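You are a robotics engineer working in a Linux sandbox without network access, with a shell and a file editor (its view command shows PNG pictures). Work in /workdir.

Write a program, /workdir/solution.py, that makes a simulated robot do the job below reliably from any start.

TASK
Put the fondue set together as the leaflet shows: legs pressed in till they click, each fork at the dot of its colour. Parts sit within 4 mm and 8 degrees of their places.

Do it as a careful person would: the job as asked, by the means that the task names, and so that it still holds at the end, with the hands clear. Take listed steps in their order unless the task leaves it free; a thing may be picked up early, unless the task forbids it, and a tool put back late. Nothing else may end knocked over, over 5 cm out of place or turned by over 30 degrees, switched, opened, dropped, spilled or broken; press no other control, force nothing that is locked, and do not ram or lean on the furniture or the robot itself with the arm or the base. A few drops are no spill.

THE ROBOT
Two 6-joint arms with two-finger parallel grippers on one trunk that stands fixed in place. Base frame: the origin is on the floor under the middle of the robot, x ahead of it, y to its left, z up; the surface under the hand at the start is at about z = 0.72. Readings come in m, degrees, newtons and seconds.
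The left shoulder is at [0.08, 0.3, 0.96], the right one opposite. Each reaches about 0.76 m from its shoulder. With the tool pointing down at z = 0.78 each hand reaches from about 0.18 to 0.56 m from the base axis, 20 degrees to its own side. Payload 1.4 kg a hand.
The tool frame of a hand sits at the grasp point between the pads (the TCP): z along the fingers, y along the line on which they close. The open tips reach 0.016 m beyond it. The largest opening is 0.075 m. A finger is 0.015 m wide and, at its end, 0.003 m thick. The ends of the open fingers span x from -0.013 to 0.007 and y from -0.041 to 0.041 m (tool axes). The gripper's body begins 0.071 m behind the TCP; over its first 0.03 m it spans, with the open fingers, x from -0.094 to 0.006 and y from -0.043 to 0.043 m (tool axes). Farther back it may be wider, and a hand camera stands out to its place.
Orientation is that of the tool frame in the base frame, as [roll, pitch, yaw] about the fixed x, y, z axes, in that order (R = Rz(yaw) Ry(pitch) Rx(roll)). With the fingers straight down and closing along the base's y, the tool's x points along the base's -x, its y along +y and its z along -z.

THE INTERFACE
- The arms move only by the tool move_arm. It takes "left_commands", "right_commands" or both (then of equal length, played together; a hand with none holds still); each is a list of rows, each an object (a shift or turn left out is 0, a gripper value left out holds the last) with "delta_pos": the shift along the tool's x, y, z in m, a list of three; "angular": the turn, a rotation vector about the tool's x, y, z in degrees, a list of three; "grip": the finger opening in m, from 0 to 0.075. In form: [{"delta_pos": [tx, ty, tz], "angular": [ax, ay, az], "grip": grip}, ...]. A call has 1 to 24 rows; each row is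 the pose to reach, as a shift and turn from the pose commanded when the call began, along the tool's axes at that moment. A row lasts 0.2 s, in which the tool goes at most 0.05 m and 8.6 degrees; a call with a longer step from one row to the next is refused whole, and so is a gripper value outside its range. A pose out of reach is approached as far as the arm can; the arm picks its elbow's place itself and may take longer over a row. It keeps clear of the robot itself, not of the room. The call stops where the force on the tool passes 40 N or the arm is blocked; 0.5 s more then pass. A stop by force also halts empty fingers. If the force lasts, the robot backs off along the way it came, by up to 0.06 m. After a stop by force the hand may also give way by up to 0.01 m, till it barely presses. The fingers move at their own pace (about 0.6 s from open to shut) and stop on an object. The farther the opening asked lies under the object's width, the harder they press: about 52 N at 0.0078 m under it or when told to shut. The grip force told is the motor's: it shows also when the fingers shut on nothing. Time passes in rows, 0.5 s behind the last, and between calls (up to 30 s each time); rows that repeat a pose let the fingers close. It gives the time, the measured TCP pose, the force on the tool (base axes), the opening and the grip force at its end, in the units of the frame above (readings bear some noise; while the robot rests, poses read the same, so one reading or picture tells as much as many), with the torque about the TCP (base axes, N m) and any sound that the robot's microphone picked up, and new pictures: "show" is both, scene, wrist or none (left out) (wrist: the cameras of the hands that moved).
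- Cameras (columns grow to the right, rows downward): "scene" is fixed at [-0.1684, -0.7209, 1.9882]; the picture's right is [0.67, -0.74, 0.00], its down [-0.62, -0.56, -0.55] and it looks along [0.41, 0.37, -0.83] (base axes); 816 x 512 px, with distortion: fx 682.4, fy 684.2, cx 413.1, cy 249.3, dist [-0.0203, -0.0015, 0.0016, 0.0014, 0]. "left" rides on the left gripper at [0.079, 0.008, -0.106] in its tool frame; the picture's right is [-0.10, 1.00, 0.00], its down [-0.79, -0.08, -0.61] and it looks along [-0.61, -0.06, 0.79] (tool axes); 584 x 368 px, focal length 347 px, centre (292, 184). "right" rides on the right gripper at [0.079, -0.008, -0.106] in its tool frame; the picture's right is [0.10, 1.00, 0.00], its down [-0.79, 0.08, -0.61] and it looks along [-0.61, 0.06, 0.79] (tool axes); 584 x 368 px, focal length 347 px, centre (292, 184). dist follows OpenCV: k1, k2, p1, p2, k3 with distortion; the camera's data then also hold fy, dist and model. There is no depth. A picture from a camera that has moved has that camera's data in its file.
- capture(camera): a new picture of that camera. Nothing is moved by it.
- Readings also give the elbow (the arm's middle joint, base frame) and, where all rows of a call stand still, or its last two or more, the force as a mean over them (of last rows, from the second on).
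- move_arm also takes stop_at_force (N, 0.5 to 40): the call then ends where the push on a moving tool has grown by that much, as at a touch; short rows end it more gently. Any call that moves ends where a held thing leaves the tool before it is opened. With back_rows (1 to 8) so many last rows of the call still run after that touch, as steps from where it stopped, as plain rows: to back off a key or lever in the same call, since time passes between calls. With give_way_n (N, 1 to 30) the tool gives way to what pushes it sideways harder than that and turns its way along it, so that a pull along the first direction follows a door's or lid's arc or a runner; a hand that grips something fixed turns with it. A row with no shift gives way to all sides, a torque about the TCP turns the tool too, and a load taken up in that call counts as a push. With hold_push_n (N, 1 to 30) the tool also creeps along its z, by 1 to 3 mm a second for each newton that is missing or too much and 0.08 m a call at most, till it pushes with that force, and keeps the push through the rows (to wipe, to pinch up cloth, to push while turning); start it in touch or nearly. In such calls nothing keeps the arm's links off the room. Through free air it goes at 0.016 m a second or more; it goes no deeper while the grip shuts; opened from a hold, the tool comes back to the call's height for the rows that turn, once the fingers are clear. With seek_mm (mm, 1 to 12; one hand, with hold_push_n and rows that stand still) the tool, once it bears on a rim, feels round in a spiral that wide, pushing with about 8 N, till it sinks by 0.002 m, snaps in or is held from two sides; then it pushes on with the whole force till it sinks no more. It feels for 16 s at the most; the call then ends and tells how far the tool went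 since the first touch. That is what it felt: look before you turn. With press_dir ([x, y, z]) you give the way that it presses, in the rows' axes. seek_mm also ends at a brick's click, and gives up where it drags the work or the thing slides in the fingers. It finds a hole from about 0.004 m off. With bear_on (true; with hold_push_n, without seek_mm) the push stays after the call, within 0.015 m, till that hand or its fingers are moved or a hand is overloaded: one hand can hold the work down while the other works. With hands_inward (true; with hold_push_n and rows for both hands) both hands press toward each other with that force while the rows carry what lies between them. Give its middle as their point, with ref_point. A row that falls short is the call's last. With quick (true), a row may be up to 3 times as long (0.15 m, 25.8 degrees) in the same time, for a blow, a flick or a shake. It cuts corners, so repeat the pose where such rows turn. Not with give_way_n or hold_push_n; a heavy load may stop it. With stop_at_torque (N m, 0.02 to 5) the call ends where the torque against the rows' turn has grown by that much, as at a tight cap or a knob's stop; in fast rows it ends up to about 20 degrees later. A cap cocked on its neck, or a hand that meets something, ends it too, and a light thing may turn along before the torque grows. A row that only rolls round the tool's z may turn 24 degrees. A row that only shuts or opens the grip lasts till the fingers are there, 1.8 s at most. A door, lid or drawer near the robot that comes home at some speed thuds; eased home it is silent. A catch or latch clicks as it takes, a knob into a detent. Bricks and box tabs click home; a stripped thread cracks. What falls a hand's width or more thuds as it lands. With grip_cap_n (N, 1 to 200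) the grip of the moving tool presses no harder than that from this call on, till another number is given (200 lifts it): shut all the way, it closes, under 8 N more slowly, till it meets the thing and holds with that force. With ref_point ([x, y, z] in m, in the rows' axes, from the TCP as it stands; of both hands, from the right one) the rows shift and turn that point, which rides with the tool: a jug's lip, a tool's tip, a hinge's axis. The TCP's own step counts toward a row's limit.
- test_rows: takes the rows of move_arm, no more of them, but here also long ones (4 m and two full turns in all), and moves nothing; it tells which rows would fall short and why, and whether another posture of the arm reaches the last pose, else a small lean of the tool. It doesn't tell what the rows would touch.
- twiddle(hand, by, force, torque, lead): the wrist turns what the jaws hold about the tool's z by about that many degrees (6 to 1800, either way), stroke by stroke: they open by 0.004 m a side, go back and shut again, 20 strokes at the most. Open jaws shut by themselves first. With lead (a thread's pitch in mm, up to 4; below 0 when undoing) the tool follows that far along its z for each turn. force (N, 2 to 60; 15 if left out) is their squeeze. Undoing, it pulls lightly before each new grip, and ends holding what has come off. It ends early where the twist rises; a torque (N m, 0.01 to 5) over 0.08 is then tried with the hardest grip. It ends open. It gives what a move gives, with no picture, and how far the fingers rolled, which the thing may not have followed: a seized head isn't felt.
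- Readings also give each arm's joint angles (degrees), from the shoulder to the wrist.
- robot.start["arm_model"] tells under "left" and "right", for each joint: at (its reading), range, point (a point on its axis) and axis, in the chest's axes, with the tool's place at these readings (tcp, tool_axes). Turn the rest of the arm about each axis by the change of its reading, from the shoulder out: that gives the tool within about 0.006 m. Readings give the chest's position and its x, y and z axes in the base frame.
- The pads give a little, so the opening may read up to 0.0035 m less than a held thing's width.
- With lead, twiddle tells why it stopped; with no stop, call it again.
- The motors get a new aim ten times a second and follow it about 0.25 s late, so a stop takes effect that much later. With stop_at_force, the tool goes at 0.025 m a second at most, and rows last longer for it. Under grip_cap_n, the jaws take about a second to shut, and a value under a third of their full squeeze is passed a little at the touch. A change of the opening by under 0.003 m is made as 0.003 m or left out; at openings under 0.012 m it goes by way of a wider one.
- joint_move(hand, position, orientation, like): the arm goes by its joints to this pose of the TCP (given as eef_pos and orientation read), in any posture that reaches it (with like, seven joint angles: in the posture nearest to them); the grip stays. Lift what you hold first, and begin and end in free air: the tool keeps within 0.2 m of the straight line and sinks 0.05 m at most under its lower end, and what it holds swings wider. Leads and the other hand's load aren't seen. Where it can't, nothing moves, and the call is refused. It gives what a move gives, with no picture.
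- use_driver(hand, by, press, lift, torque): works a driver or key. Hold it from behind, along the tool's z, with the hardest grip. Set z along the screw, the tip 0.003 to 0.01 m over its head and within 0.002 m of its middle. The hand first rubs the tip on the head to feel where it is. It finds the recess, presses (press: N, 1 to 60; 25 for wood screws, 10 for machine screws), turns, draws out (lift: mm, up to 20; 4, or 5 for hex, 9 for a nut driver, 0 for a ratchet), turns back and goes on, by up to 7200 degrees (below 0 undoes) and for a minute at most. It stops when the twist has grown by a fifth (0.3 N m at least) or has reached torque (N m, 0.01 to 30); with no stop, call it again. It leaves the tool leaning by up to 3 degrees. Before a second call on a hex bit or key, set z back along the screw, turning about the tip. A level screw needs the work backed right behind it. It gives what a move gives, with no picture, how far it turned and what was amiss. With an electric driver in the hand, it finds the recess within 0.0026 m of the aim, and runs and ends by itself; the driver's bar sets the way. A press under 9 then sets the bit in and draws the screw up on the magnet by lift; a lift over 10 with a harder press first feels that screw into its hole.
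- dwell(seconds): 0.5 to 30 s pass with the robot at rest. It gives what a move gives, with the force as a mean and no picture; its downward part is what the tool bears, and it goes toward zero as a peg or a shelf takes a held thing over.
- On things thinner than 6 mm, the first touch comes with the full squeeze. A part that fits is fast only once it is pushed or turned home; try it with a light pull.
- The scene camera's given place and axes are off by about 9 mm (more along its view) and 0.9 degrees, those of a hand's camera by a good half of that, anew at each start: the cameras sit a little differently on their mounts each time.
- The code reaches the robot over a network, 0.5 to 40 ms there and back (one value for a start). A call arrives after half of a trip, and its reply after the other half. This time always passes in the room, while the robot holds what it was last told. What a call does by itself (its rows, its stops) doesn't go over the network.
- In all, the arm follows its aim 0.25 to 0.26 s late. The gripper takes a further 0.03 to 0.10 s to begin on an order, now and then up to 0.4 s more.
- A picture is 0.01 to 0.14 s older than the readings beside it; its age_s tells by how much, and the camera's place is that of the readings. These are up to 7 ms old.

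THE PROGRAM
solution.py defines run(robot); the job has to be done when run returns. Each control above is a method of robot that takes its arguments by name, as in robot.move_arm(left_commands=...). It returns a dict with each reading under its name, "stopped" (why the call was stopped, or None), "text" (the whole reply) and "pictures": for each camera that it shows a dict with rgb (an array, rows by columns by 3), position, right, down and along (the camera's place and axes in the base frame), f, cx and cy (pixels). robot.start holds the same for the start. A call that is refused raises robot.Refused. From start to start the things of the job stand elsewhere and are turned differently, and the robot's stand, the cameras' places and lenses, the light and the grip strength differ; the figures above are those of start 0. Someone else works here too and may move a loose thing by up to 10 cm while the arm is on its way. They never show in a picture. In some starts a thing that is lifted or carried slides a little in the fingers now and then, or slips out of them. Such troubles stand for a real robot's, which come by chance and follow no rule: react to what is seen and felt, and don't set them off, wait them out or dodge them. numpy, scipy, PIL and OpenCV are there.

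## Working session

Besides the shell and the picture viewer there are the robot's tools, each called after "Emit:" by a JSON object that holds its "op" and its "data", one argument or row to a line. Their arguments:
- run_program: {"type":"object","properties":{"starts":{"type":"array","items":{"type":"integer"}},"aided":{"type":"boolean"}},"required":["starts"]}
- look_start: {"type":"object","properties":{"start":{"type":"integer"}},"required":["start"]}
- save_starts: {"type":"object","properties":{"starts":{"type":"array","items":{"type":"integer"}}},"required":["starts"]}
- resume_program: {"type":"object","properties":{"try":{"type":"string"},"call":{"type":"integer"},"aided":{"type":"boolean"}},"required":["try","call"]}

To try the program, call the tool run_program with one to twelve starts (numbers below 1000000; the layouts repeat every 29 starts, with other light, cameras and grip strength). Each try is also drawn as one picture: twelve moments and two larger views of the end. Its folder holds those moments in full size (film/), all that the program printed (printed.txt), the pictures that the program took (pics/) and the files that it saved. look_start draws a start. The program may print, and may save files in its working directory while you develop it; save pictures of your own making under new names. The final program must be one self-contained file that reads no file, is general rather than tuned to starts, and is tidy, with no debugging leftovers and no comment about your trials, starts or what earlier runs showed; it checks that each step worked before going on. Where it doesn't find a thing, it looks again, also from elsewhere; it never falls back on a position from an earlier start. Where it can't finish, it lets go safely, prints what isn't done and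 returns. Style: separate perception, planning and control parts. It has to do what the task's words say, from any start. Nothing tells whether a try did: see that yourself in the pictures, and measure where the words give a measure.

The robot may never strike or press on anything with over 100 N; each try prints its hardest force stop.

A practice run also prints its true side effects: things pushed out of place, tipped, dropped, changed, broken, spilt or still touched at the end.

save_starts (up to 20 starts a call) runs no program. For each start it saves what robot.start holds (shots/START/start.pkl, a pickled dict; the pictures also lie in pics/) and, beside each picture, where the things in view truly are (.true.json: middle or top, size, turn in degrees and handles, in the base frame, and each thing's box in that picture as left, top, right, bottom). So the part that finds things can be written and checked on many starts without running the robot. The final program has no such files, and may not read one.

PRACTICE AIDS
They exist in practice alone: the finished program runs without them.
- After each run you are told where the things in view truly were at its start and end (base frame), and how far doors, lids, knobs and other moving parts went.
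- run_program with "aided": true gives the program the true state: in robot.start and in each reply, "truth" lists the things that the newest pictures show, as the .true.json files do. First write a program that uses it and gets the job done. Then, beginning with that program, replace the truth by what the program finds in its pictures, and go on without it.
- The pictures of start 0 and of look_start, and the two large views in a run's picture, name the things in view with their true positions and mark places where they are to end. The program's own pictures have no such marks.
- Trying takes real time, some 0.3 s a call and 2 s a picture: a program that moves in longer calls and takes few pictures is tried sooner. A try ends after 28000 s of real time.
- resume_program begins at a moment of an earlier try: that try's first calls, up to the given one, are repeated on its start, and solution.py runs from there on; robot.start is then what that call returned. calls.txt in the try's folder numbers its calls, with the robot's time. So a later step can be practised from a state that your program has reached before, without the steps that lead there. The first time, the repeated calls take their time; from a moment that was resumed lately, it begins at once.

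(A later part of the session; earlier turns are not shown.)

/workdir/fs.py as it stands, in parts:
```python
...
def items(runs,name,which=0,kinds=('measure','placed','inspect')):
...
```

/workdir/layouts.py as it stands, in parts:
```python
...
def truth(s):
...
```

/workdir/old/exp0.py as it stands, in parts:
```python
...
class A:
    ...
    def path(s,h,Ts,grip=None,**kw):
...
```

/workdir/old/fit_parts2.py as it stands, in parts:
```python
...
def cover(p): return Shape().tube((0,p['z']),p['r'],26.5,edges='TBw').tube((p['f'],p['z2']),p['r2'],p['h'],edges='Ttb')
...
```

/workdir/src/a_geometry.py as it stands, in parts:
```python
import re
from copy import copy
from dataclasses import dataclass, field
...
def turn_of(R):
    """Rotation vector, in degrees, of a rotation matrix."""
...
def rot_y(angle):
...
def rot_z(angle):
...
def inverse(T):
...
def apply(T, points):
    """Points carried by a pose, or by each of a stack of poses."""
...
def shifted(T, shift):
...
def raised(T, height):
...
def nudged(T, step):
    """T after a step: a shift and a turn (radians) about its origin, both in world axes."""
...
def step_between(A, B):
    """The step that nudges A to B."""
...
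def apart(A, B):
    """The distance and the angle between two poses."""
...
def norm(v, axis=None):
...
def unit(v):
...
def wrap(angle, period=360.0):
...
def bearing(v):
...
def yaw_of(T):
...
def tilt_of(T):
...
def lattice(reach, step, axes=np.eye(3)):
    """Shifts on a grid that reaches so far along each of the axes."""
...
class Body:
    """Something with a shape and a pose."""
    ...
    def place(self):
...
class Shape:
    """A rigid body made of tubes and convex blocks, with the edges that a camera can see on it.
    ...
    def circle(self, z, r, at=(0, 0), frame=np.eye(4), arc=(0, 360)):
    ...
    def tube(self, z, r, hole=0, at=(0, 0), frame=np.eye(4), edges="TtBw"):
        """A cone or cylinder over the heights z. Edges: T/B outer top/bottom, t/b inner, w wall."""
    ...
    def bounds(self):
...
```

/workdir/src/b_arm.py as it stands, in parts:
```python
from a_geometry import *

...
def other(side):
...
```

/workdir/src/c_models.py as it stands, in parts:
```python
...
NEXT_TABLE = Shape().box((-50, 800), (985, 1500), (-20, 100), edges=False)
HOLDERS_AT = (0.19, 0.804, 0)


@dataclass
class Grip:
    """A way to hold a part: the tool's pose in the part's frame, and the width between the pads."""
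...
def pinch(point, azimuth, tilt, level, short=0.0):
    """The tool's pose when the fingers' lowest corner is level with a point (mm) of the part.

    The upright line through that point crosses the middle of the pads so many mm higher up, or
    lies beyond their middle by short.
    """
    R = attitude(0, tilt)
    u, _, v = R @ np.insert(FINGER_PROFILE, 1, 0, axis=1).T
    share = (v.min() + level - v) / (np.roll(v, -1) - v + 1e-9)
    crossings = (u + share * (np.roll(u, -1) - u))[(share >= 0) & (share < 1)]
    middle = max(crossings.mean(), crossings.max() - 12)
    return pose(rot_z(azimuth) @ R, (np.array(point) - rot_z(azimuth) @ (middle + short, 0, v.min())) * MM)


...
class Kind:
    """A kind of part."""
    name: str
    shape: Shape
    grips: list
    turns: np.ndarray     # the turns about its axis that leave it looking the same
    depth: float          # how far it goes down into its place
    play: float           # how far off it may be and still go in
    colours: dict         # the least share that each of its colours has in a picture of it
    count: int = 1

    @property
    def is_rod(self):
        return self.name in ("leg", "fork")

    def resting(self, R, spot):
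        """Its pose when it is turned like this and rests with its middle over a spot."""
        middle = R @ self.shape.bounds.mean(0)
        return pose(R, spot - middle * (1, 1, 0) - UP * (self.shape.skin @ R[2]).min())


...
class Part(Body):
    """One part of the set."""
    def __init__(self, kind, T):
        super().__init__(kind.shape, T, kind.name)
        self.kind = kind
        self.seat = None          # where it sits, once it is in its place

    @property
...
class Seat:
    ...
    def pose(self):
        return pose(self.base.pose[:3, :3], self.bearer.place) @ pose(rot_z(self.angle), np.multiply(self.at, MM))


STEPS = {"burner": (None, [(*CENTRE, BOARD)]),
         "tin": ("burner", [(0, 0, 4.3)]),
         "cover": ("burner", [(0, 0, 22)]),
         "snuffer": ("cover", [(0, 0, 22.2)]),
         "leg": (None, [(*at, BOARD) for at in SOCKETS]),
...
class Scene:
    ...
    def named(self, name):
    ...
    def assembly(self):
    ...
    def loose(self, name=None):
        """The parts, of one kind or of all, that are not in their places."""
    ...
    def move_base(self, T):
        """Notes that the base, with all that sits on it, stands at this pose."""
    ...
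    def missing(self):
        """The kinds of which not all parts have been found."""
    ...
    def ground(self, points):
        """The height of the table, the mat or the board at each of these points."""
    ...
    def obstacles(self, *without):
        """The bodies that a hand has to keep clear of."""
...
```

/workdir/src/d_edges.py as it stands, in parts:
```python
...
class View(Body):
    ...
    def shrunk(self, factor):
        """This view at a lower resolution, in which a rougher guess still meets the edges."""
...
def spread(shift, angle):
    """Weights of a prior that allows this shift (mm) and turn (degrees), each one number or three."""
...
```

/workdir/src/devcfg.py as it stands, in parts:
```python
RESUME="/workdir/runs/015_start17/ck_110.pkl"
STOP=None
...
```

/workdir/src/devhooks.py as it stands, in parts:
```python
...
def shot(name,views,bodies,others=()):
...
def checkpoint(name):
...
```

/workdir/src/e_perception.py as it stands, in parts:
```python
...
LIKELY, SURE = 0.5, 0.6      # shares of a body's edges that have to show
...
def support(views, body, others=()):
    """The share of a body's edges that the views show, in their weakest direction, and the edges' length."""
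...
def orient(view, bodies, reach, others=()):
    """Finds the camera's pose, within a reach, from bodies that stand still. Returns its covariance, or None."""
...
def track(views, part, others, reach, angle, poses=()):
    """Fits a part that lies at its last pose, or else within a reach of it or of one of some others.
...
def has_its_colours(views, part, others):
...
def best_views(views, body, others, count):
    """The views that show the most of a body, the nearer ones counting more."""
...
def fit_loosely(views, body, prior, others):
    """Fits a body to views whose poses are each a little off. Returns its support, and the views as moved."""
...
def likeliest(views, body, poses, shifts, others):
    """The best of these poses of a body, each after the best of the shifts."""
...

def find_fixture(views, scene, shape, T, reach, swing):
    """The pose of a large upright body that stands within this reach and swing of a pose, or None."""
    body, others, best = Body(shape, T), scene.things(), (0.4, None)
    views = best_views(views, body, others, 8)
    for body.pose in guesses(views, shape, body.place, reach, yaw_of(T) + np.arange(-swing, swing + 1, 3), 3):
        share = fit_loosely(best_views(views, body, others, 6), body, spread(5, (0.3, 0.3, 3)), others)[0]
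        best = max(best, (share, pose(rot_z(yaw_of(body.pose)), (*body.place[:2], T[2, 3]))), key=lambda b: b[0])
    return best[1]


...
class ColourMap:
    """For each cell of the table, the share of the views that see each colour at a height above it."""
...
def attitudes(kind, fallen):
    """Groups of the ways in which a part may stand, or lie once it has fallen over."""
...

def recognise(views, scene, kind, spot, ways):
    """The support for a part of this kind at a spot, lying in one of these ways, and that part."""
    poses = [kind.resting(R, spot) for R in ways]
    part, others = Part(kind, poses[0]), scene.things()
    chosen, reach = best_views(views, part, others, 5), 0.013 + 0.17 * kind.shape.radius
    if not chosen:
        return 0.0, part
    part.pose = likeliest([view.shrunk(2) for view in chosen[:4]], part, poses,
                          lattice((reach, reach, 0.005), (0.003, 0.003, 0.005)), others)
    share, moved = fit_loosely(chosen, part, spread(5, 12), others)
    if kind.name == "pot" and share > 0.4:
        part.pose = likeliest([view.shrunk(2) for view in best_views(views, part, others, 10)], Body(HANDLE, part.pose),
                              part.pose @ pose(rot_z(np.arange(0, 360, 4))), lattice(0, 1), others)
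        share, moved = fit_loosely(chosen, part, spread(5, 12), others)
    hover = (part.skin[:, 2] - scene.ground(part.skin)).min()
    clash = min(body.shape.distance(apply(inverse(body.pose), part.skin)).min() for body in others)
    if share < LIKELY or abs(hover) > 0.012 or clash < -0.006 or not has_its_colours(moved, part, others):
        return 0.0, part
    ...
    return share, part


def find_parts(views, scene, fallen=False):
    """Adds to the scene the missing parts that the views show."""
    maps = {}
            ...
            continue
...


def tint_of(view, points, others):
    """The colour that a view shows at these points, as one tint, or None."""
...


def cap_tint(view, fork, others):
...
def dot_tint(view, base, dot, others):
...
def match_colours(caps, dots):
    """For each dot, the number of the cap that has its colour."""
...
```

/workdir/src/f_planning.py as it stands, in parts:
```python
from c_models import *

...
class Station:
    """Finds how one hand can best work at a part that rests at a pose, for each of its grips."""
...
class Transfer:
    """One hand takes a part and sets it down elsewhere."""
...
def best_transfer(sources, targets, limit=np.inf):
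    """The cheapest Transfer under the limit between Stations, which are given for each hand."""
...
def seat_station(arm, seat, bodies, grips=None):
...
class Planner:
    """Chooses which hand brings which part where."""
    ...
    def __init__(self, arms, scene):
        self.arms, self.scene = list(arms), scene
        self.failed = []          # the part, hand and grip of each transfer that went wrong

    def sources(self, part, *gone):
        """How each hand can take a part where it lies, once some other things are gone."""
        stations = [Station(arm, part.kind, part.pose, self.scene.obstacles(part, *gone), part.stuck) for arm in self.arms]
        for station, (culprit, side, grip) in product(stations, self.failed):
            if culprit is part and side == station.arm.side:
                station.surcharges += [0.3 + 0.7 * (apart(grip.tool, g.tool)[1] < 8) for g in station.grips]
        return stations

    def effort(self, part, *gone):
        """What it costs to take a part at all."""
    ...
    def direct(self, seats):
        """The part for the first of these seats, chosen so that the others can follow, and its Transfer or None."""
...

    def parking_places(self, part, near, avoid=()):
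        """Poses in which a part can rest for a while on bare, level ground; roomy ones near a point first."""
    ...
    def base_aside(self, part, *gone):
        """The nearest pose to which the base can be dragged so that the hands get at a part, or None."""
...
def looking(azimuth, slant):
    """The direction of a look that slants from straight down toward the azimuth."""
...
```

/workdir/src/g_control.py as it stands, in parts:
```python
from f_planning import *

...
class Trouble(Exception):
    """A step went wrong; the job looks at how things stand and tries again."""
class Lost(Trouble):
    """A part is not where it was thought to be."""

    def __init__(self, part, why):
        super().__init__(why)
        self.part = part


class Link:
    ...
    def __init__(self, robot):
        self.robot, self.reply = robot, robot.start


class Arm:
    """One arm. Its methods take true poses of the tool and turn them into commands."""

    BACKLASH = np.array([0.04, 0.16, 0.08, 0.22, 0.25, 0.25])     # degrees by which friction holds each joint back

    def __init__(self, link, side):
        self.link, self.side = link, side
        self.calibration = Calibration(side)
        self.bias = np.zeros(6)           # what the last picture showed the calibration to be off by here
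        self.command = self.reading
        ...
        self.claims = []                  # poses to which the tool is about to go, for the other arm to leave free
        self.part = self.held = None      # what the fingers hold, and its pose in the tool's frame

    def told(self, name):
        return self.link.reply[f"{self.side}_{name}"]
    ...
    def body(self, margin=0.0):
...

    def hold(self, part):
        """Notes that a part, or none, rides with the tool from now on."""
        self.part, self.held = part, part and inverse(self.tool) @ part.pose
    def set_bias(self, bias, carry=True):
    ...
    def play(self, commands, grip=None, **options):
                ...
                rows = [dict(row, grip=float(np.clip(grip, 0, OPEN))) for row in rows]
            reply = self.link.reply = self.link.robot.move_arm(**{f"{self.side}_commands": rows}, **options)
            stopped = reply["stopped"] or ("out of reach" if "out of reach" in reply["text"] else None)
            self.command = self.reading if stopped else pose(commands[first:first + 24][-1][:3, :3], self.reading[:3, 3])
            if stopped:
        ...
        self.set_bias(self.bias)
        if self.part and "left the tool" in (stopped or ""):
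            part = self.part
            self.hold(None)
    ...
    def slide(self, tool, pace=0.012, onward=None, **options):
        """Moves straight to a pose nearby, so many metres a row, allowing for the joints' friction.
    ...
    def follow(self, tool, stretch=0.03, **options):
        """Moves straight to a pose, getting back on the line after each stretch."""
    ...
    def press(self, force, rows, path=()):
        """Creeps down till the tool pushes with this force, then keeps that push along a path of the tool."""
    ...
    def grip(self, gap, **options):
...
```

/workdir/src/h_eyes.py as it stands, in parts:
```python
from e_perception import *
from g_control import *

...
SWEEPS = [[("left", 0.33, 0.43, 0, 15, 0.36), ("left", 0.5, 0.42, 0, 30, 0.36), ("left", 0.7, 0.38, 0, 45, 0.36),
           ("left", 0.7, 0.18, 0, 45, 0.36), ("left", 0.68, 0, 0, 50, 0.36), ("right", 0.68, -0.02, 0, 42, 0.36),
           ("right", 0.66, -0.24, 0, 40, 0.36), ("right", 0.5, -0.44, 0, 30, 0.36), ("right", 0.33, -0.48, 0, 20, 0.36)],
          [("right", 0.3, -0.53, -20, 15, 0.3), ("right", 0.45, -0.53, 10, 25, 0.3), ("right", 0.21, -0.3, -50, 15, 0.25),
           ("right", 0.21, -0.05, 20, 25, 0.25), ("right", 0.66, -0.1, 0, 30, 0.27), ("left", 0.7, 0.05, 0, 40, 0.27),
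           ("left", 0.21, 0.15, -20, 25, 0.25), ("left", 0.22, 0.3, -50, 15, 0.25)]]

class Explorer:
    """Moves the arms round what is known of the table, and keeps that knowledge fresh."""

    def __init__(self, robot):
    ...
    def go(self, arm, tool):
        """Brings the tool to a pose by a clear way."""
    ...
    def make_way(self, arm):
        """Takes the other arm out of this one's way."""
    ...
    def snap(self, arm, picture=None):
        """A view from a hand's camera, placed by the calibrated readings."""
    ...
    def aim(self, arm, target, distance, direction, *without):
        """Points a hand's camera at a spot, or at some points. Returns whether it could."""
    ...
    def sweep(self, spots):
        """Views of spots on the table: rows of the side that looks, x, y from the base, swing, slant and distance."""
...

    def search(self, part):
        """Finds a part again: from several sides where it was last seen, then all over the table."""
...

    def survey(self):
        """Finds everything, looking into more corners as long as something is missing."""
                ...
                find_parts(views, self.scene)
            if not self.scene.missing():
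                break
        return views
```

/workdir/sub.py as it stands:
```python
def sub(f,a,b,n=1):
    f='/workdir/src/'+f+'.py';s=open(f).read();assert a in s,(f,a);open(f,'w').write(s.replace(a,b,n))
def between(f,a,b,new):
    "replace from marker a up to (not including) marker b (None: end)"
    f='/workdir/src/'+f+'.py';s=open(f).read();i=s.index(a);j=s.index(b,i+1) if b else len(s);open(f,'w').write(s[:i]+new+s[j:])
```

```bash
cd /workdir; cat > /tmp/e.py <<'EOF'
import sys; sys.path.insert(0,'/workdir')
from sub import *
# ---- models
sub('c_models','''    u, _, v = R @ np.insert(FINGER_PROFILE, 1, 0, axis=1).T
    share''','''    u, _, v = R @ np.insert(FINGER_PROFILE[[0, 1, 2, 3, -1]], 1, 0, axis=1).T
    share''')
sub('c_models',"""the fingers' lowest corner is level""","""the fingertips' lowest corner is level""")
sub('c_models','''        return pose(self.base.pose[:3, :3], self.bearer.place) @ pose(rot_z(self.angle), np.multiply(self.at, MM))
''','''        return pose(self.base.pose[:3, :3], self.bearer.place) @ pose(rot_z(self.angle), np.multiply(self.at, MM))

    def holds(self, T):
        """Whether a part at this pose sits well in this place."""
        turned = np.abs(wrap(yaw_of(T) - yaw_of(self.pose) - self.kind.turns)).min()
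        return norm(T[:3, 3] - self.pose[:3, 3]) < 0.0036 and tilt_of(T) < 5 and turned < 5.5
''')
# ---- control
sub('g_control','''    """A part is not where it was thought to be."""

    def __init__(self, part, why):
        super().__init__(why)
        self.part = part
''','''    """A thing is not where it was thought to be."""

    def __init__(self, thing, why):
        super().__init__(why)
        self.thing = thing
''')
sub('g_control','''        self.robot, self.reply = robot, robot.start
''','''        self.robot, self.reply = robot, robot.start
        self.clicks = 0           # how many clicks have been heard

    def move(self, **arguments):
        """Moves an arm. Returns why it stopped short, or None."""
        try:
            self.reply = self.robot.move_arm(**arguments)
        except self.robot.Refused as refusal:
            raise Trouble(f"a move was refused: {refusal}") from refusal
        self.clicks += bool(re.search("heard.*(snap|click)", self.reply["text"]))
        return self.reply["stopped"] or ("out of reach" if "out of reach" in self.reply["text"] else None)
''')
sub('g_control','''            reply = self.link.reply = self.link.robot.move_arm(**{f"{self.side}_commands": rows}, **options)
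            stopped = reply["stopped"] or ("out of reach" if "out of reach" in reply["text"] else None)
''','''            stopped = self.link.move(**{f"{self.side}_commands": rows}, **options)
''')
sub('g_control','''        if self.part and "left the tool" in (stopped or ""):
''','''        if self.part and ("left the tool" in (stopped or "") or self.gap < self.width - 0.005):
''')
sub('g_control','''        self.part = self.held = None      # what the fingers hold, and its pose in the tool's frame
''','''        self.part = self.held = None      # what the fingers hold, and its pose in the tool's frame
        self.width = 0.0                  # its width between the pads
''')
sub('g_control','''    def hold(self, part):
''','''    @property
    def grasp(self):
        """The Grip that the fingers have on what they hold."""
        return Grip(inverse(self.held), self.width, 0.0)

    def hold(self, part):
''')
# ---- perception
between('e_perception','def recognise(','def find_parts(','''def recognise(views, scene, kind, poses, reach, grounded=True):
    """The support for a part of this kind within a reach of one of these poses, and that part."""
    part, others = Part(kind, poses[0]), scene.things()
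    chosen = best_views(views, part, others, 5)
    if not chosen:
        return 0.0, part
    part.pose = likeliest([view.shrunk(2) for view in chosen[:4]], part, poses,
                          lattice((reach, reach, 0.005), (0.003, 0.003, 0.005)), others)
    share, moved = fit_loosely(chosen, part, spread(5, 12), others)
    if kind.name == "pot" and share > 0.4:
        part.pose = likeliest([view.shrunk(2) for view in best_views(views, part, others, 10)], Body(HANDLE, part.pose),
                              part.pose @ pose(rot_z(np.arange(0, 360, 4))), lattice(0, 1), others)
        share, moved = fit_loosely(chosen, part, spread(5, 12), others)
    hover = (part.skin[:, 2] - scene.ground(part.skin)).min() * grounded
    clash = min(body.shape.distance(apply(inverse(body.pose), part.skin)).min() for body in others)
    if share < LIKELY or abs(hover) > 0.012 or clash < -0.006 or not has_its_colours(moved, part, others):
        return 0.0, part
    sight = unit(np.mean([unit(part.middle - view.place) for view in chosen], axis=0))
    part.pose = shifted(part.pose, sight * hover / max(-sight[2], 0.5))
    return share, part


def recognise_at(views, scene, kind, spots, fallen, reach=None):
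    """The best supported part of this kind that stands, or has fallen over, at one of these spots."""
    best = 0.0, None
    for ways, spot in product(attitudes(kind, fallen), spots):
        if best[0] < SURE:
            poses = [kind.resting(R, spot) for R in ways]
            best = max(best, recognise(views, scene, kind, poses, reach or 0.013 + 0.17 * kind.shape.radius), key=lambda b: b[0])
    return best


''')
between('e_perception','def find_parts(','def tint_of(','''def candidates(views, scene, kind, colour_map, fallen, wanted):
    """The supports and the parts of one kind that the views show where the map has its colours, the surest first."""
    spots = [spot for spot in colour_map.spots(kind, attitudes(kind, fallen)[0])
             if all(norm((spot - part.middle)[:2]) > 0.02 and
                    part.shape.distance(apply(inverse(part.pose), [spot + UP * 0.012]))[0] > 0.01 for part in scene.parts)]
    found = []
    for spot in spots[:wanted + 7]:
        if sum(share > SURE for share, _ in found) < wanted:
            share, part = recognise_at(views, scene, kind, [spot], fallen)
            if share > LIKELY and all(norm(part.middle - rival.middle) > 0.02 for _, rival in found):
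                found.append((share, part))
    return sorted(found, key=lambda f: -f[0])[:wanted]


def find_parts(views, scene):
    """Adds to the scene the missing parts that the views show standing on the table."""
    maps = {}
    for name in ("pot", "guard", "ring", "cover", "tin", "cup", "burner", "snuffer"):
        kind, height = KINDS[name], 0.04 if name == "pot" else 0.012
        if kind in scene.missing():
            maps[height] = maps.get(height) or ColourMap(views, scene, height)
            scene.parts += [part for _, part in candidates(views, scene, kind, maps[height], False, kind.count - len(scene.named(name)))]


def find_again(views, scene, kind, poses):
    """The support and the pose of a part that has got away: at one of some poses, under the first of them, or anywhere."""
    def findings():
        for T in poses:
            yield recognise(views, scene, kind, [T], 0.012, False)
        colour_map = ColourMap(views, scene, 0.04 if kind.name == "pot" else 0.012)
        spots = np.array(sorted(lattice((0.05, 0.05, 0), 0.05), key=norm)) + Body(kind.shape, poses[0]).middle
        spots[:, 2] = scene.ground(spots)
        for fallen in (True,) if kind.is_rod else (False, True):
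            yield from candidates(views, scene, kind, colour_map, fallen, 1)
            yield recognise_at(views, scene, kind, spots, fallen, 0.027)

    best = 0.0, None
    for share, part in findings():
        log('  finding', share, part and part.place / MM, part and tilt_of(part.pose))  # dev
        if share > best[0]:
            best = share, part.pose
        if share > SURE:
            break
    return best


''')
# ---- eyes
between('h_eyes','    def search(self, part):','    def survey(self):','''    def circle(self, points, looks):
        """Views of some points: rows of whether the nearer hand looks, swing, slant and distance."""
        middle, views = points.mean(0), []
        far, near = sorted(self.arms.values(), key=lambda arm: -norm(middle - SHOULDER[arm.side]))
        for is_near, swing, slant, distance in looks:
            arm = near if is_near else far
            self.make_way(arm)
            if self.aim(arm, points, distance, looking(bearing(middle - SHOULDER[arm.side]) + swing, slant)):
                views.append(self.snap(arm))
        return views

    def search(self, part, poses):
        """Finds a part again: from several sides where it was last seen, then all over the table."""
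        scene, views = self.scene, []
        spot = np.r_[part.middle[:2], scene.ground([part.middle])] + lattice((0.04, 0.04, 0), 0.04)
        scene.parts.remove(part)
        try:
            for n, looks in enumerate(CIRCLES + SWEEPS):
                views += self.circle(spot, looks) if n < len(CIRCLES) else self.sweep(looks)
                share, T = find_again(views, scene, part.kind, [part.pose, *poses])
                shot('search', views[-6:], [part.at(T)] if share else [], scene.things())  # dev
                if share > (LIKELY if n else SURE):
                    part.pose = T
                    log('FOUND', part.name, share, part.place / MM, tilt_of(part.pose))  # dev
                    return
            raise Trouble(f"the {part.name} is nowhere to be seen")
        finally:
            scene.parts.append(part)

    def relocate_base(self):
        """Finds the base again after it has been moved."""
        scene, views = self.scene, []
        for looks in CIRCLES:
            views += self.circle(scene.base.middle[None], [(*look[:3], 0.4) for look in looks])
            T = find_fixture(views, scene.things(*scene.assembly()), BASE, scene.base.pose, (0.09, 0.09), 30)
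            if T is not None:
                log('BASE moved', (T[:3, 3] - scene.base.place) / MM)  # dev
                scene.move_base(T)
                return
        raise Trouble("the base is not to be seen")

''')
sub('h_eyes','''

class Explorer:''','''CIRCLES = [[(True, 0, 20, 0.3), (True, 45, 40, 0.3), (True, -45, 40, 0.3)],
           [(False, 0, 45, 0.3), (False, 30, 30, 0.3), (True, 0, 55, 0.36), (True, 0, 0, 0.24)]]


class Explorer:''')
sub('e_perception','def find_fixture(views, scene, shape, T, reach, swing):','def find_fixture(views, others, shape, T, reach, swing):')
sub('e_perception','body, others, best = Body(shape, T), scene.things(), (0.4, None)','body, best = Body(shape, T), (0.4, None)')
sub('e_perception','find_fixture(views, scene, ','find_fixture(views, scene.things(), ',9)
EOF
python3 /tmp/e.py
cat > src/i_hands.py <<'EOF'
from h_eyes import *

# =============================================================================
# Control: taking a part, setting it down, and fitting it into its place
# =============================================================================

HOVER = 0.0025            # how far over the lip of its place a part is lined up
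SEEN = 0.35               # the share of a part's edges that shows if it is where it is thought to be


class Worker(Explorer):
    """Handles one part at a time."""

    def look(self, arm):
        """A view from a hand's camera. Where it shows the base, that corrects what is thought of the arm."""
        scene, view = self.scene, self.snap(arm)
        expected, anchors = view.pose, scene.assembly()
        if orient(view, anchors, 0.006, scene.things()) is None:
            if support([view], scene.base, scene.things())[1] < 120:
                return view
            shot('nobase', [view], anchors, scene.things())  # dev
            if orient(view, anchors, 0.025, scene.things()) is None:
                raise Lost(scene.base, "the base is not where it was")
            log('BASE shifted', ((expected @ inverse(view.pose) @ scene.base.pose)[:3, 3] - scene.base.place) / MM)  # dev
            seen_at = scene.base.pose
            scene.move_base(expected @ inverse(view.pose) @ seen_at)
            view.pose = scene.base.pose @ inverse(seen_at) @ view.pose
        arm.set_bias(step_between(arm.calibration.truth(arm.reading), view.pose @ inverse(arm.mount)))
        return view

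    def inspect(self, arm, part, reach):
        """Finds anew, with a hand's camera, a part that lies in front of the fingers."""
        by_base = BASE.distance(apply(inverse(self.scene.base.pose), [part.middle]))[0] < 0.05
        view, before = self.look(arm) if by_base else self.snap(arm), part.pose
        share = track([view], part, self.scene.things(), (reach, reach, 0.004), 1 if part.stuck else 8)
        log('inspect', part.name, share, 'moved', (part.place - before[:3, 3]) / MM, 'tilt', tilt_of(part.pose), 'bias', arm.bias[:3] / MM)  # dev
        shot('inspect', [view], [part, self.scene.base], self.scene.things())  # dev
        if share is not None and share < 0.4:
            part.pose = before
            raise Lost(part, f"the {part.name} is not where it was")

    def approach(self, part, transfer):
        """Brings the open hand over a part and looks at it. Returns whether the part lies as the plan has it."""
        arm, stop, before = self.arms[transfer.side], transfer.take, part.pose
        self.make_way(arm)
        arm.grip(stop.gap)
        self.go(arm, shifted(stop.tool, stop.away))
        self.inspect(arm, part, 0.01)
        stop.tool = part.pose @ inverse(before) @ stop.tool
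        return apart(before, part.pose)[0] < 0.003 and before[:3, 2] @ part.pose[:3, 2] > np.cos(np.radians(3))

    def take(self, part, transfer):
        """Goes down to a part, grips it and lifts it free."""
        arm, stop = self.arms[transfer.side], transfer.take
        hold = inverse(part.pose) @ stop.tool
        try:
            arm.settle(shifted(stop.tool, stop.away), 0.002, tries=2)
            arm.follow(shifted(stop.tool, unit(stop.away) * 0.008))
            self.inspect(arm, part, 0.004)
            arm.settle(part.pose @ hold, MM)
            log('at grip', (arm.tool[:3, 3] - (part.pose @ hold)[:3, 3]) / MM, arm.force)  # dev
            arm.grip(0)
            log('gap', arm.gap / MM, transfer.grip.width / MM, arm.told('grip_force'), arm.force)  # dev
            if not -0.005 < arm.gap - transfer.grip.width < 0.003:
                raise Trouble(f"the fingers did not close on the {part.name}")
        except Trouble as trouble:
            arm.grip(stop.gap)
            arm.slide(shifted(stop.tool, stop.away))
            raise Lost(part, str(trouble)) from trouble
        part.origin, arm.width = part.pose, min(transfer.grip.width, arm.gap + 0.002)
        arm.hold(part)
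        arm.held[1, 3] -= (arm.held @ transfer.grip.tool)[1, 3]
        arm.follow(shifted(arm.tool, stop.lift))
        self.measure(arm, [self.snap(arm)])

    def measure(self, arm, views, bearers=()):
        """Finds how the held part sits in the fingers, and where the parts that are to bear it stand.

        Returns whether the views agree that it is in the fingers.
        """
        part, things, before = arm.part, self.scene.things(), arm.held
        turned = [arm.tool @ pose(rot_y(angle)) @ arm.held for angle in (-12, -6, 6, 12)]
        expected = part.pose
        share = track(views, part, things, 0.006, 3, turned)
        if share is None or share < SEEN:
            part.pose = expected
        else:
            priors = {part: (part.pose, spread(2, 2)), **{body: (body.pose, spread((1, 1, 0.7), 0.7)) for body in bearers}}
            if len(views) > 1:
                priors.update({view: (view.pose, spread(1.5, 0.3)) for view in views})
            fit(list(product(views, [part, self.scene.base, *bearers])), priors, things, (1.5, 1, 1))
            arm.set_bias(step_between(arm.calibration.truth(arm.reading), views[0].pose @ inverse(arm.mount)), False)
            arm.hold(part)
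        log('measure', len(views), share, 'slid', (arm.held - before)[:3, 3] / MM, turn_of(arm.held[:3, :3] @ before[:3, :3].T), 'bias', arm.bias[:3] / MM, 'gap', arm.gap / MM)  # dev
        shot('measure', views, [part, self.scene.base, *bearers], things)  # dev
        return share is None or share >= SEEN

    def let_go(self, arm, stop):
        arm.hold(None)
        arm.grip(stop.gap)
        arm.slide(shifted(arm.tool, stop.away / 3))
        arm.follow(shifted(arm.tool, stop.away * 2 / 3))

    def set_down(self, arm, places):
        """Sets the held part down at the first of these poses that its grip allows."""
        part, bodies = arm.part, self.scene.obstacles(arm.part)
        stops = (Station(arm, part.kind, raised(T, height), bodies, grips=[arm.grasp]).best(0)
                 for height in (0, 0.01, 0.025) for T in places)
        stop = next(filter(None, stops), None)
        if not stop:
            raise Trouble(f"there is no place to put the {part.name} down")
        rest = stop.tool @ arm.held
        log('set down', part.name, rest[:3, 3] / MM, tilt_of(rest))  # dev
        self.make_way(arm)
        self.go(arm, shifted(stop.tool, stop.lift))
        self.measure(arm, [self.snap(arm)])
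        arm.follow(raised(rest, 0.005) @ inverse(arm.held))
        arm.press(3, 9)
        self.let_go(arm, stop)
        middle = Body(part.shape, rest).middle
        part.pose = part.kind.resting(rest[:3, :3], np.r_[middle[:2], self.scene.ground([middle])])
        self.inspect(arm, part, 0.01)

    def deliver(self, arm, seat):
        """Sets the held part in its place, lets go and backs off."""
        part = arm.part
        stop = seat_station(arm, seat, self.scene.obstacles(part), [arm.grasp]).best(0)
        if not stop:
            raise Trouble(f"the {part.name} cannot be put in as it sits in the fingers")
        fitting = FITTINGS.get(part.name, Fitting)(self, arm, seat, stop)
        self.make_way(arm)
        self.go(arm, fitting.goal(seat.clear + 0.008))
        arm.claims = [stop.tool, shifted(stop.tool, stop.away)]
        try:
            fitting.put_in()
            self.let_go(arm, stop)
        except Trouble:
            if arm.part:
                fitting.withdraw(seat.clear + 0.008)
            raise
        finally:
            arm.claims = []
        if not fitting.is_home():
            raise Lost(part, f"the {part.name} did not stay in its place")
        part.seat = seat

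    def drag_base(self, arm, hold, goal):
        """Pinches the base, the tool's pose on it being hold, and slides it to a pose."""
        base, back = self.scene.base, pose(p=(0, 0, -0.04))
        self.make_way(arm)
        arm.grip(0.04)
        self.go(arm, base.pose @ hold @ back)
        self.look(arm)
        arm.follow(base.pose @ hold)
        arm.settle(base.pose @ hold, MM)
        arm.grip(0)
        hold = inverse(base.pose) @ arm.tool
        try:
            if arm.gap < 0.008:
                raise Trouble("the fingers did not close on the base")
            arm.follow(goal @ hold, 0.015, pace=0.005)
        finally:
            log('dragged', (arm.tool[:3, 3] - (goal @ hold)[:3, 3]) / MM, arm.force, arm.gap / MM)  # dev
            self.scene.move_base(arm.tool @ inverse(hold))
            arm.grip(0.04)
            arm.slide(arm.tool @ back)
        self.look(arm)


class Fitting:
    """One hand puts a part into its place while the other one's camera watches."""

    ATTEMPTS = 5

    def __init__(self, worker, arm, seat, stop):
        self.worker, self.arm, self.seat, self.part, self.kind = worker, arm, seat, arm.part, seat.kind
        self.eye, self.watching = worker.arms[other(arm.side)], False
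        self.spin = inverse(seat.pose) @ stop.tool @ arm.held
        self.bearers = [] if seat.bearer is seat.base else [seat.bearer]
        self.foot = UP * (self.kind.shape.bounds[0, 2] + MM)
        self.levers = self.foot[None]         # the points of the part that have to be lined up

    def goal(self, height):
        """The tool's pose with the part so high over its place."""
        return raised(self.seat.pose @ self.spin, height) @ inverse(self.arm.held)

    @property
    def offset(self):
        """From its place to the part's lower end."""
        return apply(self.part.pose, self.foot) - apply(self.seat.pose, self.foot)

    def watch(self, swing=0, slant=50):
        """Points the free hand's camera at where the part meets its place. Returns whether it could."""
        skin = self.part.skin
        rim = skin[skin[:, 2] < skin[:, 2].min() + (0.06 if self.kind.name == "fork" else 0.008)]
        rim = rim[::max(1, len(rim) // 12)]
        points = np.vstack([rim, rim - UP * (self.offset[2] - self.kind.depth)])
        direction = looking(bearing(points.mean(0) - SHOULDER[self.eye.side]) + swing, slant)
        moved = self.worker.aim(self.eye, points, 0.17 + 0.6 * np.ptp(rim[:, 0]), direction, self.part, self.seat.bearer)
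        self.watching |= moved
        return moved

    def views(self):
        return [self.worker.look(arm) for arm in (self.arm, self.eye)[:1 + self.watching]]

    def measure(self):
        return self.worker.measure(self.arm, self.views(), self.bearers)

    def settle(self, tool, tolerance, tries):
        self.arm.settle(tool, tolerance, apply(self.arm.held, self.levers), tries, -UP)

    def withdraw(self, height):
        """Draws the part straight up till it is so high over its place."""
        if self.offset[2] < height:
            self.arm.follow(raised(self.arm.tool, height - self.offset[2]))

    def line_up(self, attempt):
        """Brings the part just over the lip of its place, by what the cameras show."""
        for n in range(3):
            self.measure()
            miss = norm(self.offset[:2])
            log('hover', self.offset / MM, 'tilt', tilt_of(self.part.pose), 'yaw', wrap(yaw_of(self.part.pose) - yaw_of(self.seat.pose @ self.spin)))  # dev
            if miss > 0.003:
                self.arm.slide(self.goal(max(self.offset[2], self.kind.depth + 0.005)))
            self.settle(self.goal(self.kind.depth + HOVER), 0.15 * MM + 0.3 * self.kind.play, 4)
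            log('settled', self.offset / MM, 'tilt', tilt_of(self.part.pose), self.arm.force)  # dev
            if (n or attempt) and miss < 0.003:
                return

    def is_in(self):
        """Whether the part, under a light push, has sunk below the lip of its place."""
        return self.offset[2] < self.kind.depth - min(0.005, 0.5 * self.kind.depth + 0.0012)

    def enter(self, attempt):
        """Lets the part down at one spot after another, the likeliest first. Returns whether it went in."""
        arm, play = self.arm, self.kind.play
        spots = lattice((0.0033, 0.0033, 0), 0.0003)
        chances = np.exp(-0.5 * (norm(spots, axis=1) / 0.0011) ** 2)
        fits = np.exp(-norm(spots[:, None] - spots, axis=2) ** 2 / (play ** 2 + (0.7 * MM) ** 2))
        for n in range(2 + 2 * attempt):
            if n:
                self.withdraw(self.kind.depth + HOVER + MM)
                self.settle(shifted(self.goal(self.kind.depth + HOVER), spots[(fits @ chances).argmax()]), 0.7 * MM, 2)
            arm.press(4, 8)
            log('pecked', self.offset / MM, 'tilt', tilt_of(self.part.pose), arm.force)  # dev
            if self.is_in():
                return True
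            chances *= 1 - 0.9 * np.exp(-(norm(spots[:, :2] - self.offset[:2], axis=1) / play) ** 4)
        return False

    def lower(self):
        """Takes a part that is past the lip all the way down. Returns whether it is seen to be there."""
        if self.offset[2] > 0.0005:
            self.arm.press(4, 6 + int(self.offset[2] / 0.0016))
            log('pressed', self.offset / MM, 'tilt', tilt_of(self.part.pose), self.arm.force)  # dev
        is_seen = self.measure()
        log('down', self.offset / MM, 'tilt', tilt_of(self.part.pose))  # dev
        return is_seen and self.offset[2] < 0.0025 and norm(self.offset[:2]) < 0.006

    def put_in(self):
        self.watch()
        for attempt in range(self.ATTEMPTS):
            self.line_up(attempt)
            if self.enter(attempt) and self.lower():
                return
            self.withdraw(self.kind.depth + HOVER + 0.003)
        raise Trouble(f"the {self.part.name} does not go into its place")

    def is_home(self):
        """Whether the part, let go, is seen to sit in its place."""
        views, scene = self.views(), self.worker.scene
        left_at, self.part.pose = self.part.pose, self.seat.pose @ self.spin
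        share = track(views, self.part, scene.things(), 0.006, 3, [left_at])
        log('PLACED', self.part.name, share, self.offset / MM, 'tilt', tilt_of(self.part.pose), 'yaw', wrap(yaw_of(self.part.pose) - yaw_of(self.seat.pose)))  # dev
        shot('placed', views, [self.part, scene.base, *self.bearers], scene.things())  # dev
        return share is None or share > SEEN and self.seat.holds(self.part.pose)


class CoverFitting(Fitting):
    """The cover fits too closely to be let down level."""

    ATTEMPTS, LEAN, OUT, DRAW = 8, 8.0, 0.0025, 0.004

    def enter(self, attempt):
        """Lets one side down outside the burner's rim, draws it against the rim, and levels the cover."""
        arm = self.arm
        way = unit(arm.tool[:3, 1] * (1, 1, 0)) * (-1) ** attempt
        level = self.goal(self.kind.depth + HOVER) @ arm.held

        def tool(aside, lean):
            return nudged(level, np.r_[way * aside, np.cross(UP, way) * np.radians(lean)]) @ inverse(arm.held)

        self.settle(tool(self.OUT, self.LEAN), 0.7 * MM, 3)
        arm.press(3, 4, [*(tool(aside, self.LEAN) for aside in np.linspace(self.OUT, -self.DRAW, 7)),
                         *(tool(-self.DRAW, lean) for lean in np.linspace(self.LEAN, 0, 7)),
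                         *(tool(aside, 0) for aside in np.linspace(-self.DRAW, 0, 6))])
        log('hooked', self.offset / MM, 'tilt', tilt_of(self.part.pose), arm.force)  # dev
        return self.is_in()


class LegFitting(Fitting):
    """A leg is home only once it has clicked."""

    def __init__(self, worker, *arguments):
        super().__init__(worker, *arguments)
        self.clicks = worker.link.clicks

    def lower(self):
        self.arm.press(4, 6 + max(0, int(self.offset[2] / 0.0016)))
        for force in (26, 34):
            if self.worker.link.clicks == self.clicks and self.offset[2] < 0.006:
                self.arm.press(force, 10)
                log('clicked', force, self.offset / MM, 'tilt', tilt_of(self.part.pose), self.arm.force, re.findall('heard.*', self.arm.link.reply['text']))  # dev
        return self.worker.link.clicks > self.clicks


class ForkFitting(Fitting):
    """A fork's tip is out of its own hand's sight, so the other hand looks at it from two sides."""

    ATTEMPTS = 10

    def __init__(self, *arguments):
        super().__init__(*arguments)
        self.swings = [-45 * SIGN[self.eye.side], 25 * SIGN[self.eye.side]]

    def watch(self, swing=None, slant=60):
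        self.swings.reverse()
        return super().watch(self.swings[0], slant)

    def measure(self):
        views = self.views()
        if self.watch():
            views.append(self.worker.look(self.eye))
        return self.worker.measure(self.arm, views)

    def enter(self, attempt):
        """Lets the fork down once: a push turns it in the fingers, so it has to be looked at before the next."""
        self.arm.press(2.5, 12)
        log('pecked', self.offset / MM, 'tilt', tilt_of(self.part.pose), self.arm.force)  # dev
        return self.is_in()

    def lower(self):
        self.arm.follow(raised(self.arm.tool, self.kind.depth - 0.025 - self.offset[2]))
        is_seen = self.measure()
        mouth = self.seat.pose[:3, 3] - self.part.place
        log('in hole', is_seen, np.cross(mouth, self.part.pose[:3, 2]) / MM, 'tilt', tilt_of(self.part.pose))  # dev
        if not is_seen or norm(np.cross(mouth, self.part.pose[:3, 2])) > 0.005:
            return False
        self.arm.follow(self.goal(0.004))
        self.arm.press(3, 8)
        is_seen = self.worker.measure(self.arm, self.views())
        log('down', self.offset / MM, 'tilt', tilt_of(self.part.pose))  # dev
        return is_seen and norm(self.part.place - self.seat.pose[:3, 3]) < 0.008


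class RingFitting(Fitting):
    """The ring's three eyes have to go over the legs' pins at once."""

    def __init__(self, worker, *arguments):
        super().__init__(worker, *arguments)
        self.bearers = worker.scene.named("leg")
        self.levers = np.insert(np.subtract(SOCKETS, CENTRE) * MM, 2, 0, axis=1)


FITTINGS = {"cover": CoverFitting, "leg": LegFitting, "fork": ForkFitting, "ring": RingFitting}
EOF
cat > src/j_job.py <<'EOF'
from i_hands import *

# =============================================================================
# Control: the job, step by step
# =============================================================================


class Job(Worker):
    """Puts the set together."""

    MOST_TROUBLES, MOST_STEPS = 25, 120

    def __init__(self, robot):
        super().__init__(robot)
        self.planner = Planner(self.arms.values(), self.scene)
        self.seats = {}                   # the places of the steps that have been begun
        self.lost = []                    # the things that have to be found again
        self.dragged = np.zeros(3)        # how far the hands have moved the base
        self.is_checked = True            # whether the set has been looked over since the last mishap

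    def read_colours(self, seats):
        """Gives each place in the rail the fork that has the colour of its dot."""
        arm, scene, forks = self.arms["right"], self.scene, self.scene.named("fork")
        rack, caps, dots = Body(FULL_RACK, scene.rack.pose), [None] * 6, [None] * 6
        self.make_way(arm)
        for swing, slant in ((0, 50), (25, 35), (-25, 60)):
            points = np.array([apply(fork.pose, UP * 0.075) for fork in forks])
            if self.aim(arm, points, 0.27, looking(yaw_of(scene.rack.pose) - 60 + swing, slant + 5), *forks):
                view = self.snap(arm)
                if orient(view, [rack], 0.008) is not None:
                    caps = [cap_tint(view, fork, scene.things(fork)) if tint is None else tint for fork, tint in zip(forks, caps)]
                shot('caps', [view], [rack])  # dev
            points = apply(scene.base.pose, np.insert(DOTS, 2, RAIL + 1, axis=1) * MM)
            if self.aim(arm, points, 0.27, looking(yaw_of(scene.base.pose) + swing, slant - 5)):
                view = self.look(arm)
                dots = [dot_tint(view, scene.base, dot, scene.things()) if tint is None else tint for dot, tint in zip(DOTS, dots)]
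                shot('dots', [view], [scene.base])  # dev
            if all(tint is not None for tint in caps + dots):
                for seat, k in zip(seats, match_colours(caps, dots)):
                    seat.wants = forks[k]
                log('colours', match_colours(caps, dots), 'caps', np.array(caps) * 10, 'dots', np.array(dots) * 10)  # dev
                return
        raise Trouble("the colours of the forks and the dots are not all to be seen")

    def open_seats(self):
        """The empty places of the first step that is not done."""
        for name in STEPS:
            if name not in self.seats:
                seats = self.scene.seats(name)
                if name == "fork":
                    self.read_colours(seats)
                self.seats[name] = sorted(seats, key=lambda seat: -seat.at[0] if name != "fork" else -seat.at[1])
            seats = [seat for seat in self.seats[name] if all(part.seat is not seat for part in self.scene.parts)]
            if seats:
                return seats
        return []

    def fetch(self, plan):
        """Takes a part as the plan, a function, says; plans anew if the part lies otherwise. Returns the Transfer."""
        for _ in range(2):
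            part, transfer = plan()
            if not transfer:
                raise Trouble(f"there is no way to take the {part.name}")
            log('====', part.name, transfer.side, transfer.cost, 'from', part.place / MM, 'lean', 180 - tilt_of(transfer.take.tool), 'grip', transfer.grip.tool[:3, 3] / MM, 'open', transfer.take.gap / MM)  # dev
            self.planner.tried.append((part, transfer.side, transfer.grip))
            if self.approach(part, transfer):
                break
            self.planner.tried.pop()
        self.take(part, transfer)
        return transfer

    def park(self, part, transfer):
        """Takes a part and puts it down where it is better placed."""
        transfers = [transfer]
        transfer = self.fetch(lambda: (part, transfers.pop() if transfers else self.planner.between(part, transfer.rest)))
        self.set_down(self.arms[transfer.side], [transfer.rest, *self.planner.parking_places(part, transfer.rest[:3, 3])])
        checkpoint('park')  # dev

    def shift_base(self, goal):
        haul, before = self.planner.haul(goal), self.scene.base.place
        log('==== haul', (goal[:3, 3] - before) / MM, haul and haul[0].side)  # dev
        if not haul:
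            raise Trouble("the base cannot be moved")
        try:
            self.drag_base(*haul, goal)
        finally:
            self.dragged += self.scene.base.place - before
        checkpoint('haul')  # dev

    def free(self, part):
        """Moves what keeps the hands from a part, if anything does. Returns whether something was moved."""
        planner = self.planner
        if planner.effort(part) < planner.EASY:
            return False
        blocker = planner.blocker(part)
        transfer = blocker and planner.relay(blocker, avoid=[Body(ELBOW_ROOM, pose(p=part.middle))])
        if transfer:
            self.park(blocker, transfer)
            return True
        goal = planner.base_aside(part)
        if goal is not None:
            self.shift_base(goal)
        return goal is not None

    def fill(self, seats):
        """Brings a part to the first of these seats, or does what has to be done before that."""
        planner = self.planner
        part, transfer = planner.direct(seats)
        cost = transfer.cost if transfer else np.inf
        if cost > planner.EASY and not (part.stuck and transfer):
            if self.free(part):
                return
            relay = planner.relay(part, seats[0], cost - planner.RELAY)
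            if relay:
                self.park(part, relay)
                return
        plans = [(part, transfer)]
        transfer = self.fetch(lambda: plans.pop() if plans else planner.direct(seats))
        self.deliver(self.arms[transfer.side], seats[0])
        checkpoint(part.name)  # dev

    def find(self, thing):
        """Finds a lost thing again; a part may turn out to sit in its place."""
        if thing is self.scene.base:
            self.relocate_base()
        else:
            taken = [part.seat for part in self.scene.parts]
            seats = [seat for seat in self.seats.get(thing.name, ()) if seat not in taken and seat.wants in (None, thing)]
            self.search(thing, [thing.origin, *(seat.pose for seat in seats)])
            if thing.name != "leg":
                thing.seat = next((seat for seat in seats if seat.holds(thing.pose)), None)
        self.lost.remove(thing)

    def check(self):
        """Looks the set over from several sides; a part that is not in its place counts as lost."""
        scene = self.scene
        views = self.circle(scene.base.middle[None], [(True, 0, 35, 0.33), (False, 0, 40, 0.33), (True, 30, 55, 0.33)])
        views = [view for view in views if orient(view, [scene.base], 0.012, scene.things()) is not None]
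        for part in scene.assembly()[1:] if views else ():
            seen = Part(part.kind, part.pose)
            share = track(views, seen, scene.things(part), 0.006, 3)
            log('check', part.name, share, (seen.place - part.seat.pose[:3, 3]) / MM, tilt_of(seen.pose))  # dev
            if share is not None and part.name != "leg" and (share < 0.25 or share > LIKELY and not part.seat.holds(seen.pose)):
                self.lost.append(part)
        shot('check', views, scene.assembly(), scene.things())  # dev
        for part in self.lost:
            part.seat = None
        self.is_checked = True

    def step(self):
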